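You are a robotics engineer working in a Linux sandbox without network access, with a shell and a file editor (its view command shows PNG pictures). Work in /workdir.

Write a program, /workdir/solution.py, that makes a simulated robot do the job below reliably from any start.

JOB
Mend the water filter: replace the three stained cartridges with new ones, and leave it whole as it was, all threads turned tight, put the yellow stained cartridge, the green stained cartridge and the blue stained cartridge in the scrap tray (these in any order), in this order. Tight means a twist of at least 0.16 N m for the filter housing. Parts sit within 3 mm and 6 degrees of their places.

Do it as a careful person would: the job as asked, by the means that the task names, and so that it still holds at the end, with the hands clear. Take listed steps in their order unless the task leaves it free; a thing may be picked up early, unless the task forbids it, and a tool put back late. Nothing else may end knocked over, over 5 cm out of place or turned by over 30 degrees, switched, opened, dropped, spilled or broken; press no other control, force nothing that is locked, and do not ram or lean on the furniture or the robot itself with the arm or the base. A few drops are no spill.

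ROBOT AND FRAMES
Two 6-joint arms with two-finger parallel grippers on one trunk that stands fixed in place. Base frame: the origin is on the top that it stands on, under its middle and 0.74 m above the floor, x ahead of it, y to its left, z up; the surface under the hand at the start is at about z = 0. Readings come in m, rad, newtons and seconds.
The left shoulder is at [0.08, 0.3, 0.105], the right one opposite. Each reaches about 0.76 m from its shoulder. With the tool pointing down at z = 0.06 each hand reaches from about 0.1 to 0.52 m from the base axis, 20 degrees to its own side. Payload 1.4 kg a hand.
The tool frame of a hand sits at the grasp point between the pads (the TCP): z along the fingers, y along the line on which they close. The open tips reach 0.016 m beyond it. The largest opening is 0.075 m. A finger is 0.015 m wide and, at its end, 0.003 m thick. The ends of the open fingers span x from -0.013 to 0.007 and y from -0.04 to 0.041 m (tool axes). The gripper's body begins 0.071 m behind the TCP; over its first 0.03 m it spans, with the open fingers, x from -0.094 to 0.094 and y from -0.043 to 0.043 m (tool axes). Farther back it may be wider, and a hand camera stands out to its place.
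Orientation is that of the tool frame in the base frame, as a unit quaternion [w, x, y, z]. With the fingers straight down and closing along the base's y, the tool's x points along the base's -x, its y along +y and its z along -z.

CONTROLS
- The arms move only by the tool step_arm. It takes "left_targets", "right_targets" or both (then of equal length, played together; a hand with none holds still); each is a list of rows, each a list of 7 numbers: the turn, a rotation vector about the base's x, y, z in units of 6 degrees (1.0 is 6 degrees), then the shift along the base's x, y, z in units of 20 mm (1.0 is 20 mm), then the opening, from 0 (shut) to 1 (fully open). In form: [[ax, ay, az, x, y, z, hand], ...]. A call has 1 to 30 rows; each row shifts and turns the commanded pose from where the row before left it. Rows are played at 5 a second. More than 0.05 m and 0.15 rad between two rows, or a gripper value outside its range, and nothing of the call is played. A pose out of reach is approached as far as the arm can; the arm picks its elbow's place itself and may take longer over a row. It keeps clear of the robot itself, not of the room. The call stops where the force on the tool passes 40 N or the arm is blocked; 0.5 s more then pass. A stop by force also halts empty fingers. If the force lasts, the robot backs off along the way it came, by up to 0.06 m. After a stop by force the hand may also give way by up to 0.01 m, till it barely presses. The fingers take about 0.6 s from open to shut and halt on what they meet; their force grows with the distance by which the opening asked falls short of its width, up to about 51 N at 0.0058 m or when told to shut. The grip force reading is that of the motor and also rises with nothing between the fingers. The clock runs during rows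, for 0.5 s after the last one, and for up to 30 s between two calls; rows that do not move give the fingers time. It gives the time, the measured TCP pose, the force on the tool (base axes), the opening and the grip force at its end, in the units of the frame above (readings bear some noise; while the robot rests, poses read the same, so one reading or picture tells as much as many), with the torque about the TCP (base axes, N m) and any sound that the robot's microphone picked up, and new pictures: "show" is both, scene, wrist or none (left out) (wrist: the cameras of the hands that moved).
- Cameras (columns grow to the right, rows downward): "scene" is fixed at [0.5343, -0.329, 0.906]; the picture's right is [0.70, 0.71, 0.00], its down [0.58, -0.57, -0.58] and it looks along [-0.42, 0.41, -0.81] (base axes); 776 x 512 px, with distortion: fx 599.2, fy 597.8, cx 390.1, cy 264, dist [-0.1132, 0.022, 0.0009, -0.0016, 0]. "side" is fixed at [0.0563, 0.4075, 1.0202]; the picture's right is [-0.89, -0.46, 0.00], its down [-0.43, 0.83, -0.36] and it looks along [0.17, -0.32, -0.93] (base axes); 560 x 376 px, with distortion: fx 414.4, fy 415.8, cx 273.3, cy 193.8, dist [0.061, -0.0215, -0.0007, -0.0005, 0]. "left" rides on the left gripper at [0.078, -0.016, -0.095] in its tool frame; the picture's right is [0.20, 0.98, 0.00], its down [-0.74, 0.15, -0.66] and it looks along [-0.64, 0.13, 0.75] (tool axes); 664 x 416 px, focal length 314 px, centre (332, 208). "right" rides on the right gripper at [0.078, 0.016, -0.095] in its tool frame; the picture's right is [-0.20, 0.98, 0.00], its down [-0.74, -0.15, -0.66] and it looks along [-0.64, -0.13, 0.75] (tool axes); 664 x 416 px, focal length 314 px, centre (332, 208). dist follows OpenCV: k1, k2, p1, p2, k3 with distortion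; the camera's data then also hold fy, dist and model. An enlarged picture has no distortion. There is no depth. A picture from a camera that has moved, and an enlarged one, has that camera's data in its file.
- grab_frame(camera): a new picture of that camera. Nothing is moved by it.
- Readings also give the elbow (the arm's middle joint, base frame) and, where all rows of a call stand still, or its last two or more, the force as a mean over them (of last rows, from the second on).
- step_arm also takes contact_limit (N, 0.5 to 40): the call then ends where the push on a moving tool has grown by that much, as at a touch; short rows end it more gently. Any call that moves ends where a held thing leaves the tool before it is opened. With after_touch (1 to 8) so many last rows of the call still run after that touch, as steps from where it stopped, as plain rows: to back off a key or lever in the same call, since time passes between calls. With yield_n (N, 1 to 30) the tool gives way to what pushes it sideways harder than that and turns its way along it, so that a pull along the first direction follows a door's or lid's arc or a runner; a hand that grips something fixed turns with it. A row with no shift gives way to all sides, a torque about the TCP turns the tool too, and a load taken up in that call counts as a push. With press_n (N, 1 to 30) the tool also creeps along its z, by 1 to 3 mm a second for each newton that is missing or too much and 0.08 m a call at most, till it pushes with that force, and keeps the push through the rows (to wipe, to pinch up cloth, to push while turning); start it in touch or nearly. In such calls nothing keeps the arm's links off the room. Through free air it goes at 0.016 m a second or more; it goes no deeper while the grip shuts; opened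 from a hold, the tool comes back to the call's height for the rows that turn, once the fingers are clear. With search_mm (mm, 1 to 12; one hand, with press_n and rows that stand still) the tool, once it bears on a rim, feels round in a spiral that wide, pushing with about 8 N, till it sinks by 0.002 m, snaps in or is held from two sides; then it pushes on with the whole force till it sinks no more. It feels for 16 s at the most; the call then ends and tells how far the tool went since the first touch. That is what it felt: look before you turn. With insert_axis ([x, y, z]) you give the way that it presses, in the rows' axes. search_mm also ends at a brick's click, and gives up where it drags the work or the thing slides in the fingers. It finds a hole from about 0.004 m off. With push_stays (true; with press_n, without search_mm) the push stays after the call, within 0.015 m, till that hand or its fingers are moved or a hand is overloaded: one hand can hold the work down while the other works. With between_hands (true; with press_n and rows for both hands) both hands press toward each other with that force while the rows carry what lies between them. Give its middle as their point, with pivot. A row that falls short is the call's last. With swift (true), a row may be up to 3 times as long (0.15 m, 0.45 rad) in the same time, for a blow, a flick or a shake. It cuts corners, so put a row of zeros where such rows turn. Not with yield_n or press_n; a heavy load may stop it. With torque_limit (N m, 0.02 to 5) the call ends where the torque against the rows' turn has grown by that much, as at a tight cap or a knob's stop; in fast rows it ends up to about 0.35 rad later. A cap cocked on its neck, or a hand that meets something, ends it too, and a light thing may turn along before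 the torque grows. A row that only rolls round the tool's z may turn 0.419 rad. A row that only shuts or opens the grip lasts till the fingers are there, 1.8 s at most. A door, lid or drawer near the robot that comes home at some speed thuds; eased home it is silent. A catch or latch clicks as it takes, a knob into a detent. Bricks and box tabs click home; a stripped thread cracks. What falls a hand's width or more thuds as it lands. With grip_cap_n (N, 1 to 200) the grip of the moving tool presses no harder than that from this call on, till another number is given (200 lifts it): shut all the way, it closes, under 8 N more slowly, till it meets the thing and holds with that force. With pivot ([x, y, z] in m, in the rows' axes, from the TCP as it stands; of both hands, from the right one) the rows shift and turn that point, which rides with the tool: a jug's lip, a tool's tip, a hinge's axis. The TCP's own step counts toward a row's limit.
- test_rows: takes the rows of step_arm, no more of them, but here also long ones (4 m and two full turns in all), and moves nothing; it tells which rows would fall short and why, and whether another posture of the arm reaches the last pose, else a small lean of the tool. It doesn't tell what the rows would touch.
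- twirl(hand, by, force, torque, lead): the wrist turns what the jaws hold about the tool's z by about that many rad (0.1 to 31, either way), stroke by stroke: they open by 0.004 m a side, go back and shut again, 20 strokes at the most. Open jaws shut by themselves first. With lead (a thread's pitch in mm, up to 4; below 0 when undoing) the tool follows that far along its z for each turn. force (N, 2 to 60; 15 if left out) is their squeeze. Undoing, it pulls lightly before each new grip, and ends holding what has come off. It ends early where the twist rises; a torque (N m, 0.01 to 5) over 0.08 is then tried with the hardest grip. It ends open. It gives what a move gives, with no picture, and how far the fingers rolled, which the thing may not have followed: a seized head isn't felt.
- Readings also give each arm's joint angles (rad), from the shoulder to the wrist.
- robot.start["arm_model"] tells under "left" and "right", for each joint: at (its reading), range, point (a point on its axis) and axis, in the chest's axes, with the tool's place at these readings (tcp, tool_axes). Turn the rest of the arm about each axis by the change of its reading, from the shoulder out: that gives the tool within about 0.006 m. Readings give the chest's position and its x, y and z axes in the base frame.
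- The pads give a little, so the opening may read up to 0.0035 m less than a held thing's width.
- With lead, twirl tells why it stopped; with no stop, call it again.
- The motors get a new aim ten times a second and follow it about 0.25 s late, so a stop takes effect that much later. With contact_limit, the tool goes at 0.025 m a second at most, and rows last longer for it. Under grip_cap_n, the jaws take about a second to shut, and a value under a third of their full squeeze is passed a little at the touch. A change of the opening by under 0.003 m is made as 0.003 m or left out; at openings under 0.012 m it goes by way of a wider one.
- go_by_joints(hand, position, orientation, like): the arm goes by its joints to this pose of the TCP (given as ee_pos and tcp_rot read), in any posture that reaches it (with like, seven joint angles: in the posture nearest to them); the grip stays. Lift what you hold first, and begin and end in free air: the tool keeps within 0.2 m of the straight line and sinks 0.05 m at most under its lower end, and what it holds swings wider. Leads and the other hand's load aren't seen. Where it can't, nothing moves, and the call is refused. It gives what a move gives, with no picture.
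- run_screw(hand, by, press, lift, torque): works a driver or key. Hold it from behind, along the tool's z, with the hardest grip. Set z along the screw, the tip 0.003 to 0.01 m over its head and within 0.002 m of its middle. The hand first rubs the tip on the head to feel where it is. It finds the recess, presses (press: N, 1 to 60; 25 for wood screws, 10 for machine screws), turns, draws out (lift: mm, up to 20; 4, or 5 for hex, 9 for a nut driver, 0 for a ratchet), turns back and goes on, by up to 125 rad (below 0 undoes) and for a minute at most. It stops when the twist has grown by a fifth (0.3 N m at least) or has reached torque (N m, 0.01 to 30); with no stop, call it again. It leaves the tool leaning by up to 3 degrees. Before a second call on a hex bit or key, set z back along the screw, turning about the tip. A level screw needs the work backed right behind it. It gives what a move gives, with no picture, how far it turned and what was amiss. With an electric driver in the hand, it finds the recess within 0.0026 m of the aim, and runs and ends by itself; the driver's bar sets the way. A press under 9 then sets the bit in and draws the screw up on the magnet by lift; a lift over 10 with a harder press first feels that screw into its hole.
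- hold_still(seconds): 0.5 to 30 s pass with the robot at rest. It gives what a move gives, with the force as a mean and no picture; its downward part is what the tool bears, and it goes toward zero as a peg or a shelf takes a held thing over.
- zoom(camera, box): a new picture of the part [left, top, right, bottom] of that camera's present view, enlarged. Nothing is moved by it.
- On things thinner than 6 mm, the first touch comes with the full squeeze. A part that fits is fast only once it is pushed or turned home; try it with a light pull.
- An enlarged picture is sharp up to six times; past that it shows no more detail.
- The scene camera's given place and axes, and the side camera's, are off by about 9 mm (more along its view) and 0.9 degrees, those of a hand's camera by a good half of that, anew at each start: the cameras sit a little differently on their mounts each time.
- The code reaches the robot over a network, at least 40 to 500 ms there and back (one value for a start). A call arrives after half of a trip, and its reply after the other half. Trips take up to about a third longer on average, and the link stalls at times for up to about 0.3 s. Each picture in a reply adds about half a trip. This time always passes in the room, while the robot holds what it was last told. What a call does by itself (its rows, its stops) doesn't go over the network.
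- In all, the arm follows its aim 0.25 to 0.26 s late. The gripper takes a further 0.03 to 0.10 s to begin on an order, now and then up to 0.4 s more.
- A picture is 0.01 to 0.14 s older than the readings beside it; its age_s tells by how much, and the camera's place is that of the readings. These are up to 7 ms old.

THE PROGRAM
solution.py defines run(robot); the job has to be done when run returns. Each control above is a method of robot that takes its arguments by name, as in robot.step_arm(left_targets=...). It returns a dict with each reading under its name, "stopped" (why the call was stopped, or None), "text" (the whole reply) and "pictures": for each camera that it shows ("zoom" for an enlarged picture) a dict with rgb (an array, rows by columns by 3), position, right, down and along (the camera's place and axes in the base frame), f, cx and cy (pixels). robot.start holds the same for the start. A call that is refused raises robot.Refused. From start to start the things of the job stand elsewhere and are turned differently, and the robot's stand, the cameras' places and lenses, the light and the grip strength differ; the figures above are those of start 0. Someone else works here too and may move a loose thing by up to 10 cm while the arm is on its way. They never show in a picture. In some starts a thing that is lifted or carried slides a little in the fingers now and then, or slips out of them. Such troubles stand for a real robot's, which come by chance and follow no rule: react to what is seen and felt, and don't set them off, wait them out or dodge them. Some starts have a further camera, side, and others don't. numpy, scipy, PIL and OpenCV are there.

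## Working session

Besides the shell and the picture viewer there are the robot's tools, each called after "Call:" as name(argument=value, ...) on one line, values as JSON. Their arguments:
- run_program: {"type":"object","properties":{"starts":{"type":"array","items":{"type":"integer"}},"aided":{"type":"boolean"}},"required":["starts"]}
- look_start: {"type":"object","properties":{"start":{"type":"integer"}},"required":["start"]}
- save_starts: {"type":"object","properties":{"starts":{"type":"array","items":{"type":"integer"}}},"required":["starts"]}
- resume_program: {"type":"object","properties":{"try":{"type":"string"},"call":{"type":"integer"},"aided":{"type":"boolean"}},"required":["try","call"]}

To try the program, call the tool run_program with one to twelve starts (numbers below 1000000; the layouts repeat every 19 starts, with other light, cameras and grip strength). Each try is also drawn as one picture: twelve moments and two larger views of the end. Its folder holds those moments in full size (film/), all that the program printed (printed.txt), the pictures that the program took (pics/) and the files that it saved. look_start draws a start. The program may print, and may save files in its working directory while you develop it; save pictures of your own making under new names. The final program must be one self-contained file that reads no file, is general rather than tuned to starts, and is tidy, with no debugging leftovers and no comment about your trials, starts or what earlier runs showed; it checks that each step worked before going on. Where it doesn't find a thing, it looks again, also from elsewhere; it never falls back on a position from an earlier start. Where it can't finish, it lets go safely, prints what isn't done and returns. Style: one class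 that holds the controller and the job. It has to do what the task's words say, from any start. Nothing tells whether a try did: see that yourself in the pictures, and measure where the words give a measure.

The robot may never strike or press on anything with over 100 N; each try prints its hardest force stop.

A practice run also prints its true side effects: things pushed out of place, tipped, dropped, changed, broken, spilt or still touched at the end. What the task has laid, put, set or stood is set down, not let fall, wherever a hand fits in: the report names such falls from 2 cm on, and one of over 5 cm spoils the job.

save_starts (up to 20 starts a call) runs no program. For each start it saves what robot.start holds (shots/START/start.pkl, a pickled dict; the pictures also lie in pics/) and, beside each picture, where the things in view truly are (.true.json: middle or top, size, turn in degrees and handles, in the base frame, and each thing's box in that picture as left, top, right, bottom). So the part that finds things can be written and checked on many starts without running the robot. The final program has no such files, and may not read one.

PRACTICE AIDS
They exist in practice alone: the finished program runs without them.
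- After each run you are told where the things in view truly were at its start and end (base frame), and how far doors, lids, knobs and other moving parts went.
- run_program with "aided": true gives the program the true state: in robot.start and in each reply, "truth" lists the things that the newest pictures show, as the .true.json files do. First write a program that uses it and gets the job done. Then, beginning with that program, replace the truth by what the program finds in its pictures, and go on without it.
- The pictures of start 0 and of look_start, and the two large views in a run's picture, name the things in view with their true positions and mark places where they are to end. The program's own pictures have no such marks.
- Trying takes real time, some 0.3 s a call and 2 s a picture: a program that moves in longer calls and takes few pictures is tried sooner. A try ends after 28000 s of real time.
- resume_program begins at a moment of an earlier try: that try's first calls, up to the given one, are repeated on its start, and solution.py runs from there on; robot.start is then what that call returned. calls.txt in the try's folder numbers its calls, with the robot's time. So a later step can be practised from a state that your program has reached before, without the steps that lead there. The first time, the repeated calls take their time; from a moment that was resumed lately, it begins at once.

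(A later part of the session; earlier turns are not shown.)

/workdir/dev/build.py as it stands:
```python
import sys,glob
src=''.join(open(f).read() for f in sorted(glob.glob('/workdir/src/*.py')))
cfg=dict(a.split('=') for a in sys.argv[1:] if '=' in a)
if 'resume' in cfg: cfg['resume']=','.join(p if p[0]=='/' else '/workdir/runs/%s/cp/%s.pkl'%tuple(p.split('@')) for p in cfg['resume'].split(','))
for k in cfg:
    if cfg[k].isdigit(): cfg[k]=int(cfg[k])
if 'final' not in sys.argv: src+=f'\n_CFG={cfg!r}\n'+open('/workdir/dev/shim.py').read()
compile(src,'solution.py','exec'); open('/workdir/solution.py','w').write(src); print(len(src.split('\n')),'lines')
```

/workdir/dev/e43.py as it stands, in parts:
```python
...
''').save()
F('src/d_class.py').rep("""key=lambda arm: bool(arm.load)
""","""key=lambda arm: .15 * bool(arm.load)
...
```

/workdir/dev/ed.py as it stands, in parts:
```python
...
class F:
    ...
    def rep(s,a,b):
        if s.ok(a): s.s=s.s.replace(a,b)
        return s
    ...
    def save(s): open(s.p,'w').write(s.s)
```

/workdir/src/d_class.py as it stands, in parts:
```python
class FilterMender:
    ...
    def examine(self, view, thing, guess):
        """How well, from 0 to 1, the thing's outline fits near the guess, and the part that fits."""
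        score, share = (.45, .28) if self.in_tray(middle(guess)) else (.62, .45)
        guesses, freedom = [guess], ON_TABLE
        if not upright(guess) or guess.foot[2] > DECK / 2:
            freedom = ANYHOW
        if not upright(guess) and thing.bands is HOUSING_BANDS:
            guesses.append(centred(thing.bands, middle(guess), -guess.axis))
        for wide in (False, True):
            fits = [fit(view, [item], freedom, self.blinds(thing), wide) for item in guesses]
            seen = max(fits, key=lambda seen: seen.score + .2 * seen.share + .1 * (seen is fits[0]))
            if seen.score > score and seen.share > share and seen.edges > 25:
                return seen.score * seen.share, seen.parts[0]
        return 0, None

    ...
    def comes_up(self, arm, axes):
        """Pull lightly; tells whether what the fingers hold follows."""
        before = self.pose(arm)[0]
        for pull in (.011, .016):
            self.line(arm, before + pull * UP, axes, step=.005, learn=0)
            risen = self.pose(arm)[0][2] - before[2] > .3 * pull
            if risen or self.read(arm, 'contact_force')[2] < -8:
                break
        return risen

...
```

```bash
cd /workdir && cp -r src dev/src_043 && cat > dev/e44.py <<'EOF'
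from ed import *
F('src/d_class.py').rep("for pull in (.011, .016):","for pull in (.011, .016, .021):").rep(
"seen = max(fits, key=lambda seen: seen.score + .2 * seen.share + .1 * (seen is fits[0]))",
"seen = max(fits, key=lambda seen: seen.score + seen.share + .06 * (seen is fits[0]))").save()
EOF
cd dev && python e44.py && cd .. && cat dev/t_flip2.py | head -50 && python dev/build.py noside=2 && cat dev/shim.py
```

```text
exec(open('/workdir/dev/off.py').read())
import os
cases=pickle.load(open('/tmp/flip.pkl','rb')); ims=[]
for run,c,hd,yaw,ce in cases:
    true=-31 if '75' in run else yaw+90
    for cc in ([c] if os.path.exists(f'{run}/fits/{c:04d}_0.pkl') else []):
        v,parts,fr,oth,w,a,k=replay(f'{run}/fits/{cc:04d}_0.pkl')
        if np.linalg.norm(middle(parts[0])*1e3-np.array(ce.split(),float))>40: print(run,c,'skip'); continue
        ax=parts[0].axis*np.sign(parts[0].axis@heading(true*DEG))
        R=[fit(v,[centred(HOUSING_BANDS,middle(parts[0]),s*ax)],ANYHOW,oth) for s in (1,-1)]
        print(run[5:],c,v.name,'steep',round(unit(v.eye-middle(R[0].parts[0]))@ax,2),*[f'| e{r.edges} sh{r.share:.2f} sc{r.score:.2f}' for r in R])
        im=crop(R[0],oth,400,320); cv2.putText(im,f'{run[5:]} {c}',(2,14),0,.5,(255,0,255),2); ims.append(im)
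ims=ims[:16]; ims+=[0*ims[0]]*(-len(ims)%4); cv2.imwrite('/tmp/m.png',np.vstack([np.hstack(ims[i:i+4]) for i in range(0,len(ims),4)]))
2045 lines


# ======== dev shim
import pickle as _pk, time as _tm, os as _os, json as _js, traceback as _tb
np.set_printoptions(precision=1,suppress=True,linewidth=220)
_L=open('log.txt','w'); _S=Record(n=0,depth=0,truth={},m=None,t0=_tm.time(),pic='')
def log(*a): print(f'{_S.n:4d}'+' '*_S.depth,*a,file=_L,flush=True)
def _short(x):
    if isinstance(x,Record):
        return getattr(x,'name',None) or (f'part{x.foot*1e3}' if hasattr(x,'foot') else 'rec')
    if isinstance(x,(float,np.floating)): return f'{x:.2f}'
    if isinstance(x,(np.ndarray,list,dict)): return '.'
    if isinstance(x,tuple): return '('+','.join(map(_short,x))+')'
    return str(x)
def _tr(thing):
    nm='filter housing' if thing.bands is HOUSING_BANDS else 'stained cartridge' if 'stained' in thing.name else 'filter cartridge'
    T=_S.truth.get(nm)
    if not T or thing.foot is None: return ''
    c=middle(thing); t=min(T,key=lambda t:np.linalg.norm(np.array(t['centre'])-c))
    return f" TRUE {np.array(t['centre'])*1e3} tilt {t['tilt']} yaw {t['yaw']} d={(c-t['centre'])*1e3}"
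def _wrap(name,post=None,pre=True):
    f=getattr(FilterMender,name)
    def g(s,*a,**k):
        if pre: log('>',name,*map(_short,a))
        _S.depth+=1
        try: r=f(s,*a,**k)
        finally: _S.depth-=1
        if post: post(s,r,*a,**k)
        return r
    setattr(FilterMender,name,g)
def _call(s,control,**k):
    _S.n+=1; r=_call0(s,control,**k)
    if r.get('truth'):
        new={}
        for t in r['truth']: new.setdefault(t['name'],[]).append(t)
        _S.truth.update(new)
    extra=[l for l in r['text'].split('\n') if l and not l.startswith(('t:','left_','right_','chest','head pan','left joints allow','right joints allow','truth'))]
    if (extra and control not in('zoom','grab_frame')) or r['stopped']: log('!!',control,r['stopped'],str(extra)[:200])
    return r
_call0=FilterMender.call; FilterMender.call=_call
_fit0=fit
def fit(view,parts,freedom,others=(),wide=False,*a,**k):
    r=_fit0(view,parts,freedom,others,wide,*a,**k)
    log(f'fit n{len(parts)} w{int(wide)} edges {r.edges} share {r.share:.2f} score {r.score:.2f} d={(r.parts[0].foot-parts[0].foot)*1e3} cam {(r.view.eye-view.eye)*1e3} {turn_vector(r.view.axes@view.axes.T)/DEG}')
    if _CFG.get('draw',1):
        im=cv2.cvtColor(np.uint8(view.rgb),cv2.COLOR_RGB2BGR); v=r.view
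        for it in r.parts:
            for e in outlines(v.eye,it):
                hid=hidden(e[0],v.eye,[*r.parts,*others,*v.blinds])
                for p,h in zip(project(v,e[0]),hid):
                    if abs(p).max()<3000: cv2.circle(im,(int(p[0]*8),int(p[1]*8)),8,(90,90,90) if h else (255,0,255),-1,cv2.LINE_AA,3)
        _os.makedirs('fits',exist_ok=True); _S.k=getattr(_S,'k',0)+1 if getattr(_S,'kn',0)==_S.n else 0; _S.kn=_S.n
        cv2.imwrite(f'fits/{_S.n:04d}_{_S.k}.jpg',im)
        vv={kk:vv for kk,vv in vars(view).items() if kk not in('maps','rgb')}; vv['png']=cv2.imencode('.png',np.uint8(view.rgb))[1] if not _S.k else None
        _pk.dump((vv,parts,freedom,others,wide,a,k),open(f'fits/{_S.n:04d}_{_S.k}.pkl','wb'))
    return r
def _st(s,arm): return f"F={s.read(arm,'contact_force')} M={s.read(arm,'moment')*100} gap={s.read(arm,'finger_gap')*1e3:.1f} gf={s.read(arm,'finger_force'):.0f}"
def _p_line(s,r,arm,place,axes,*a,**k):
    p,R=s.pose(arm); pt=arm.grasp.foot if arm.load else np.zeros(3)
    log(f"line {arm.name[0]} {place*1e3} e={(p-place+(R-axes)@pt)*1e3} er={turn_vector(R@axes.T)/DEG} {_st(s,arm)}")
def _p_travel(s,r,arm,goal):
    p,R=s.pose(arm); g,G,_=true_pose(arm.side,goal,arm.model)
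    log(f"travel {arm.name[0]} {g*1e3} az {np.arctan2(G[1,2],G[0,2])/DEG:.0f} tilt {np.arccos(-G[2,2])/DEG:.0f} e={(p-g)*1e3} clr {s.clearance(arm,goal[None])[0]*1e3:.0f}")
    if np.linalg.norm(p-g)>.02:
        with np.printoptions(precision=2): log('FAR',_st(s,arm),'q',s.motors(arm),'cmd',arm.command,'route',_S.route.tolist(),s.reading['text'][-300:])
_travel0=FilterMender.travel
def _travel(s,arm,goal):
    try: _travel0(s,arm,goal)
    except RuntimeError: _p_travel(s,None,arm,goal); raise
FilterMender.travel=_travel
_wrap('route',lambda s,r,*a:setattr(_S,'route',r.round(2)),0)
def _p_thing(s,r,view,thing,*a):
    if r: log(f"= {thing.name} {thing.site} seated {thing.seated} foot {thing.foot*1e3} tilt {np.arccos(min(thing.axis[2],1))/DEG:.1f} hd {np.arctan2(thing.axis[1],thing.axis[0])/DEG:.0f}"+(f" off {(thing.foot-s.station(thing.colour))*1e3}" if thing.site=='station' else '')+_tr(thing))
def _p_load(s,r,arm,view):
    g=arm.grasp; c=carried(g,*s.pose(arm)); t=Record(**{**vars(arm.load),'foot':c.foot,'axis':c.axis})
    log(f"= load {r} grip {(g.foot+g.axis*arm.load.grip_height)*1e3} tilt {np.arctan2(-g.axis[0],-g.axis[2])/DEG:.1f} {g.axis[1]/DEG:.1f}"+_tr(t))
def _p_model(s,r,arm):
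    z=arm.model; log('model',z[:6]/DEG,z[6:12]*1e3,z[12:15]/DEG,z[15:]*1e3,None if arm.tips is None else arm.tips.ravel()*314)
for _n in 'find_filter calibrate find_tray find_things unscrew tighten park transfer pick insert set_down seek free_hands wiggle release stand_up drag put_aside'.split(): _wrap(_n)
_wrap('line',_p_line,0); _wrap('approach',_p_line,0); _wrap('travel',_p_travel,0); _wrap('measure',_p_thing,0); _wrap('settle',lambda s,r,t,f:(log('findings',[(round(q,2),None if i is None else (middle(i)*1e3).round().tolist()) for q,i in f]),_p_thing(s,r,None,t)),0)
_wrap('measure_load',_p_load,0); _wrap('solve_model',_p_model,0)
_wrap('measure_filter',lambda s,r,v,**k:log('= filter',r is not None,s.centre*1e3,f'{s.row/DEG:.1f}'),0)
_wrap('check',lambda s,r,arm,t:log('= check',r*1e3,_tr(t)),0)
_wrap('measure_tray',lambda s,r,v:log('= tray',r,s.tray.centre*1e3,f'{s.tray.angle/DEG:.0f}',[t['centre'] for t in _S.truth.get('scrap tray',[])]),0)
_wrap('line_up',lambda s,r,arm,*a:log('= lined up',(carried(arm.grasp,*s.pose(arm)).foot-r.foot)*1e3),0)
_wrap('plan',lambda s,r,*a,**k:log('= plan',_short(r)),0)
_wrap('stroke',lambda s,r,arm,*a:log('= stroke',r,_st(s,arm)),0); _wrap('meets_stop',lambda s,r,arm,*a:log('= stop',r,_st(s,arm)),0)
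_wrap('correct_cameras',lambda s,r:log('= cameras',{n:(turn_vector(c.turn)/DEG).round(1).tolist() for n,c in s.cameras.items()}))
_wrap('grip',lambda s,r,arm,*a:log('= grip',_st(s,arm)),0)
def _next(s):
    step=_next0(s); _os.makedirs('cp',exist_ok=True)
    _pk.dump({k:v for k,v in vars(s).items() if k not in('robot','reading')},open(f'cp/{_S.n}.pkl','wb'))
    _S.steps=getattr(_S,'steps',0)+1
    log(f"---- t={s.reading['t']:.0f} real={_tm.time()-_S.t0:.0f} cpu={_tm.process_time():.0f}")
    return None if _S.steps>_CFG.get('steps',999) else step
_next0=FilterMender.next_step; FilterMender.next_step=_next
_print=print
def print(*a,**k):
    _print(*a,**k)
    if 'file' not in k: log('PRINT',*a)
    import sys
    if sys.exc_info()[0] not in (None,RuntimeError): log(_tb.format_exc())
_run0=run
def run(robot):
    try:
        if _CFG.get('noside')==1 or _CFG.get('noside')==2 and int(robot.start['pictures']['scene']['rgb'].sum())%2: robot.start['pictures'].pop('side',None); log('NO SIDE')
        if not _CFG.get('resume'): return _run0(robot)
        def _t(p): return [float(l.split()[1]) for l in open(p.split('/cp/')[0]+'/calls.txt') if l.split()[0]==p.split('/')[-1][:-4]][0]
        _CFG['resume']=min(_CFG['resume'].split(','),key=lambda p:abs(_t(p)-robot.start['t'])); log(_CFG['resume'])
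        m=FilterMender(robot); vars(m).update(_pk.load(open(_CFG['resume'],'rb'))); _S.n=int(_CFG['resume'].split('/')[-1][:-4])
        for t in m.housings.values(): t.bands=HOUSING_BANDS
        for t in m.things: vars(t).setdefault('fallen',False); vars(t).setdefault('tight',False); vars(t).setdefault('detours',0); vars(t).setdefault('opening',min(2*t.radius+FINGER_ROOM,FULL_GAP))
        import glob
        for name,c in m.cameras.items():
            if 'first' not in vars(c): c.first=np.float32(cv2.imread(sorted(glob.glob(_CFG['resume'].split('/cp/')[0]+f'/pics/0*_{name}.png'))[1])[...,::-1])
        if _CFG.get('hook'): return exec(open(_CFG['hook']).read(),{**globals(),'m':m,'robot':robot})
        m.work()
    except Exception:
        log(_tb.format_exc()); _print('CRASH',_tb.format_exc()[-200:])
```

```bash
cd /workdir && cat src/a_head.py src/c_room.py
```

```text
"""Renew the three cartridges of the water filter, then put the stained ones in the scrap tray.

Every part is a stack of coloured round bands. The fixed cameras find the parts roughly; the hand
cameras, calibrated on the filter itself, measure them again before each grasp and each insertion.
Lengths are in metres, angles in radians.
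"""
from functools import partial
from itertools import islice, product
from types import SimpleNamespace as Record

import cv2
import numpy as np
from scipy.optimize import least_squares
from scipy.spatial.transform import Rotation

UP = np.array([0., 0., 1.])
DEG = np.pi / 180

# The arms.
SIDES = {'left': 1, 'right': -1}
JOINT_LOW = np.array([-2.583, -1.536, .42, -1.536, .035, -2.059])
JOINT_HIGH = np.array([3.019, 2.059, 3.054, 1.536, 3.107, 2.059])
TOOL_DOWN = np.diag([-1., 1., -1.])
WRIST_TO_TCP = np.array([-.044, 0, -.1663])
FULL_GAP = .075
FINGERTIP = np.array([.0065, 0, .016])
# The right hand's picture of its fingers: each edge's column beside the tip, and its slope.
FINGER_EDGES = np.array([[[-2.95, -.57], [2.65, .46]], [[-3.45, -.03], [2.15, .8]]])
FRICTION_LAG = np.array([.010, .018, .023, .026, .019, .019])
BACKLASH = .0025
FLEX = np.array([.0015, .002, .004])
# Spread of the calibration: joint offsets, shift of the base, place and turn of the camera, flex.
MODEL_SPREAD = np.r_[np.array([2.5, 1.5, 1.5, 3, 3, 3]) * DEG, .03, .025, .015,
                     [.006] * 3, [.012] * 3, .001, .002, .003]

SPINS = np.arange(24) * 15 * DEG
TILTS = np.array([25, 30, 20, 35, 15, 40, 8, 45, 0, 52]) * DEG
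FALLEN_TILTS = np.array([55, 48, 62, 40, 70, 25, 90, -55, -48, -62, -40, -70, -90]) * DEG
REST_TURNS = np.array([65, 20, 105]) * DEG
SWEEP_TURNS = np.array([50, 0, -40, -80]) * DEG
TABLE_MIDDLE, TABLE_HALF = np.array([.25, 0, 0]), (.35, .55)

# How far a camera's given pose may be off: angle and distance.
FIXED_DOUBT, CORRECTED_DOUBT = (DEG, .012), (.3 * DEG, .003)
HAND_DOUBTS = (4.5 * DEG, .02), (2 * DEG, .012), (.15 * DEG, .0008)
# How far things may lie from where they are expected: three turns and three shifts.
STILL = np.zeros(6)
FILTER_SHIFTS = np.array([[0, 0, .015, .004, .004, 0], [0, 0, .04, .02, .02, 0],
                          [0, 0, .15, .035, .035, 0]])
ON_TABLE = np.array([.003, .003, .001, .015, .015, .0015])
NEARBY = np.array([0, 0, 0, .003, .003, 0])
ON_STATION = np.array([.06, .06, .001, .003, .003, .006])
IN_FINGERS = np.array([.02, .07, .02, .005, .001, .005])
ANYHOW = np.array([.12, .12, .12, .012, .012, .005])

# The filter and its parts.
COLOURS = ('blue', 'green', 'yellow')
STATION_PITCH = .095
DECK = .034
NECK_HEIGHT = .012
SPIGOT_HEIGHT = .02
THREAD_PITCH = .003
THREAD_TURN = 760 * DEG
THREAD_RISE = THREAD_PITCH * THREAD_TURN / (2 * np.pi)
TIGHT_TWIST = .42
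CARTRIDGE_RADIUS, CARTRIDGE_LENGTH = .018, .095
HOUSING_RADIUS, HOUSING_LENGTH = .029, .118
SQUEEZE, FINGER_ROOM = .0044, .02
TRAY_HALF, TRAY_RIM, TRAY_FLOOR = np.array([.1, .08]), .04, .004
# Base, tap, spout and leaflets as (centre, half size, rounding, lean), with x along the row.
FILTER_SOLIDS = [([-.027, 0, .017], [.165, .0525, .017], 0, 0),
                 ([-.167, -.021, .085], [0, 0, .085], .009, 0),
                 ([-.167, .013, .152], [0, .034, .018], .006, 0),
                 ([.23, -.165, .13], [.31, .04, .15], 0, .29),
                 ([-.8, -.165, .13], [.35, .04, .15], 0, .29)]
# Hue, its half width, and the least saturation.
HUES = {'yellow': (48, 10, .75), 'green': (119, 44, .38), 'blue': (226, 34, .38),
        'red': (3, 12, .55), 'brown': (35, 15, .3)}


# ---------------------------------------------------------------- geometry

def unit(v):
    return v / np.maximum(np.linalg.norm(v, axis=-1, keepdims=True), 1e-12)


def ramp(x, zero, one):
    return np.clip((x - zero) / (one - zero), 0, 1)


def heading(angle):
    return np.stack([np.cos(angle), np.sin(angle), np.zeros_like(angle)], -1)


def turn(vector):
    return Rotation.from_rotvec(vector).as_matrix()


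def turn_vector(matrix):
    return Rotation.from_matrix(matrix).as_rotvec()


def about(axis, angle):
    """Rotation matrices about a base axis (0, 1 or 2), for any array of angles."""
    i, j = (axis + 1) % 3, (axis + 2) % 3
    matrix = np.zeros(np.shape(angle) + (3, 3))
    matrix[..., axis, axis] = 1
    matrix[..., i, i] = matrix[..., j, j] = np.cos(angle)
    matrix[..., j, i] = np.sin(angle)
    matrix[..., i, j] = -np.sin(angle)
    return matrix


def attitude(azimuth, tilt):
    """Tool axes with the fingers leaning by tilt from straight down towards azimuth."""
    return about(2, azimuth) @ about(1, -np.asarray(tilt)) @ TOOL_DOWN


def frame(axis):
    """Axes whose z is the given one and whose y is level."""
    return about(2, np.arctan2(axis[1], axis[0])) @ about(1, np.arccos(np.clip(axis[2], -1, 1)))


def grid(centre, half, step):
    x, y = (np.arange(-(h // step), h // step + 1) * step for h in np.broadcast_to(half, 2))
    return centre + np.stack(np.meshgrid(x, y, [0.], indexing='ij'), -1).reshape(-1, 3)


def eased(count):
    t = np.linspace(0, 1, count + 1)[1:]
    return .4 * t + .6 * t * t * (3 - 2 * t)


# ---------------------------------------------------------------- kinematics

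def arm_base(side):
    return np.array([.06, side * .3, .105])


def forward(side, q):
    """TCP, tool axes and the places of shoulder, elbow and both wrist joints."""
    axes = about(2, -side * q[..., 0])
    joints = [arm_base(side) + axes @ [.02, 0, 0]]
    for angle, link in ((q[..., 1], [0, 0, .264]), (q[..., 2] - np.pi / 2, [.245, 0, .06]),
                        (q[..., 3] - np.pi / 2, [0, 0, -.074])):
        axes = axes @ about(1, angle)
        joints.append(joints[-1] + axes @ link)
    axes = axes @ about(0, side * (q[..., 4] - np.pi / 2)) @ about(2, side * q[..., 5])
    return joints[-1] + axes @ WRIST_TO_TCP, axes @ TOOL_DOWN, np.stack(joints, -2)


def inverse(side, place, axes):
    """Joint angles for a pose of the TCP; a pose out of reach gives an elbow beyond its range."""
    axes = axes @ TOOL_DOWN
    wrist = place - axes @ WRIST_TO_TCP - arm_base(side)
    yaw = np.arctan2(wrist[..., 1], wrist[..., 0])
    local = about(2, -yaw) @ axes
    pitch = np.arctan2(local[..., 0, 2], local[..., 2, 2])
    lean = -np.arcsin(np.clip(local[..., 1, 2], -1, 1))
    roll = np.arctan2(local[..., 1, 0], local[..., 1, 1])
    out = np.hypot(wrist[..., 0], wrist[..., 1]) - .02 + .074 * np.sin(pitch)
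    high = wrist[..., 2] + .074 * np.cos(pitch)
    upper, fore = .264, np.hypot(.245, .06)
    cosine = (out ** 2 + high ** 2 - upper ** 2 - fore ** 2) / (2 * upper * fore)
    bend = np.arccos(np.clip(cosine, -1, 1))
    shoulder = np.arctan2(out, high) - np.arctan2(fore * np.sin(bend), upper + fore * np.cos(bend))
    elbow = np.where(cosine < .98, bend + np.arctan2(.06, .245), -1)
    return np.stack([-side * yaw, shoulder, elbow, pitch + np.pi - shoulder - elbow,
                     np.pi / 2 + side * lean, side * roll], -1)


def joint_margin(q):
    return np.minimum(q - JOINT_LOW, JOINT_HIGH - q).min(-1)


def sag(side, q, flex):
    """How far the three pitch joints give under the weight of the links beyond them."""
    _, axes, joints = forward(side, q)
    outward = heading(-side * q[..., 0])
    reach = (joints * outward[..., None, :]).sum(-1)
    hand = reach[..., 3] + .07 * (axes[..., 2] * outward).sum(-1)
    give = np.zeros(q.shape)
    mass, moment = 1.1, .4 * reach[..., 3] + .7 * hand
    for link, weight in ((2, .4), (1, 1.), (0, 1.3)):
        mass += weight
        moment = moment + weight * (reach[..., link] + reach[..., link + 1]) / 2
        give[..., link + 1] = flex[link] * 9.8 * (moment - mass * reach[..., link])
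    return give


def true_pose(side, q, model):
    place, axes, joints = forward(side, q + model[:6] + sag(side, q, FLEX + model[15:]))
    return place + model[6:9], axes, joints + model[6:9]


def true_angles(side, place, axes, model):
    q = inverse(side, place - model[6:9], axes) - model[:6]
    return q - sag(side, q, FLEX + model[15:])


def camera_mount(side, model):
    """Place and axes of the hand camera in the tool frame."""
    along = unit(np.array([-.6431, .1333 * side, .7541]))
    right = unit(np.cross(along, UP))
    axes = np.column_stack([right, np.cross(along, right), along])
    return np.array([.0776, -.016 * side, -.0946]) + model[9:12], turn(model[12:15]) @ axes


# ---------------------------------------------------------------- room to move

def solid(centre, half, radius=0., axes=np.eye(3)):
    """A box whose edges along z are rounded by radius; with no width of its own, a cylinder."""
    return np.r_[axes.T.ravel(), centre @ axes, half, radius]


def column(foot, radius, height, axis=UP):
    return solid(foot + axis * height / 2, [0, 0, height / 2], radius, frame(axis))


def distance(points, solids):
    """From each point to the nearest of the solids; below zero inside one."""
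    def corner(a, b):
        return np.hypot(np.maximum(a, 0), np.maximum(b, 0)) + np.minimum(np.maximum(a, b), 0)

    solids = np.float32(solids)
    local = np.float32(points).reshape(-1, 3) @ solids[:, :9].reshape(-1, 3).T
    x, y, z = (np.abs(local.reshape(-1, len(solids), 3) - solids[:, 9:12]) - solids[:, 12:15]).T
    return corner(corner(x, y) - solids[:, 15:], z).min(0).reshape(points.shape[:-1])


def hand_balls(side, gap):
    """Balls (x, y, z, radius) in the tool frame that cover fingers, gripper and camera."""
    finger = ((-.003, .003, .009, .008), (-.004, .004, -.012, .011), (-.008, .007, -.035, .016),
              (-.008, .008, -.06, .022), (-.03, .008, -.045, .016), (-.052, .012, -.062, .014),
              (-.078, .012, -.062, .014))
    return np.array([(x, s * (gap / 2 + y), z, r) for x, y, z, r in finger for s in (-1, 1)]
                    + [(.076, -side * .016, -.1, .025), (.04, 0, -.11, .02),
                       (-.025, 0, -.11, .043), (-.065, 0, -.11, .04), (-.044, 0, -.166, .045)])


def forearm_points(side, q, joints):
    """Middles of the forearm, of the wrist's joints and of the motor that stands out from them."""
    elbow, pitch, wrist = np.moveaxis(joints[..., 1:, :], -2, 0)
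    outward = np.cross(unit(wrist - pitch), heading(np.pi / 2 - side * q[..., 0]))
    return np.stack([(elbow + pitch) / 2, pitch, wrist, wrist + .045 * outward], -2)


def load_balls(item):
    radius, length = item.bands[0][0], item.bands[-1][2]
    rims = circle(item, item.foot + frame(item.axis)[:, 0], radius - .004, [.004, length - .004],
                  SPINS[::3])
    core = item.foot + np.outer(np.linspace(radius, length - radius, 4), item.axis)
    return np.vstack([np.c_[rims, np.full(len(rims), .004)], np.c_[core, np.full(4, radius)]])


def marks(parts):
    """Points all over the parts, to judge how much of them a camera would see."""
    return np.vstack([circle(item, item.foot + frame(item.axis)[:, 0], item.bands[0][0],
                             np.linspace(0, item.bands[-1][2], 3), SPINS[::6]) for item in parts])


def grasp_of(thing, tilt, height=None, short=0.):
    """Where the thing lies in the tool frame when the fingers hold it with that tilt.

    They hold it at that height above its foot, with the TCP that far short of its axis.
    """
    axis = UP @ attitude(0., tilt)
    across = unit(UP - axis[2] * axis)
    return part(thing.bands, short * across - (height or thing.grip_height) * axis, axis)


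def grasps(thing):
    """The ways to hold a thing, the best first. One that has fallen may be held by its foot too."""
    if not thing.fallen:
        return [grasp_of(thing, tilt) for tilt in TILTS]
    return ([grasp_of(thing, tilt, short=.006) for tilt in FALLEN_TILTS]
            + [grasp_of(thing, tilt, thing.length - thing.grip_height, .006)
               for tilt in np.array([90, -90, 115, -115]) * DEG])


def make_thing(name, colour, bands, grip_depth):
    radius, length = bands[0][0], bands[-1][2]
    return Record(name=name, colour=colour, bands=bands, radius=radius, length=length,
                  grip_height=length - grip_depth, opening=min(2 * radius + FINGER_ROOM, FULL_GAP),
                  foot=None, axis=UP, site=None, seated=False, fallen=False, tight=False,
                  detours=0)


def upright_pose(grasp, axes, target):
    """The tool pose nearest to the axes that has the grasped thing at the target."""
    axes = turn(np.cross(axes @ grasp.axis, target.axis)) @ axes
    return target.foot - axes @ grasp.foot, axes
```

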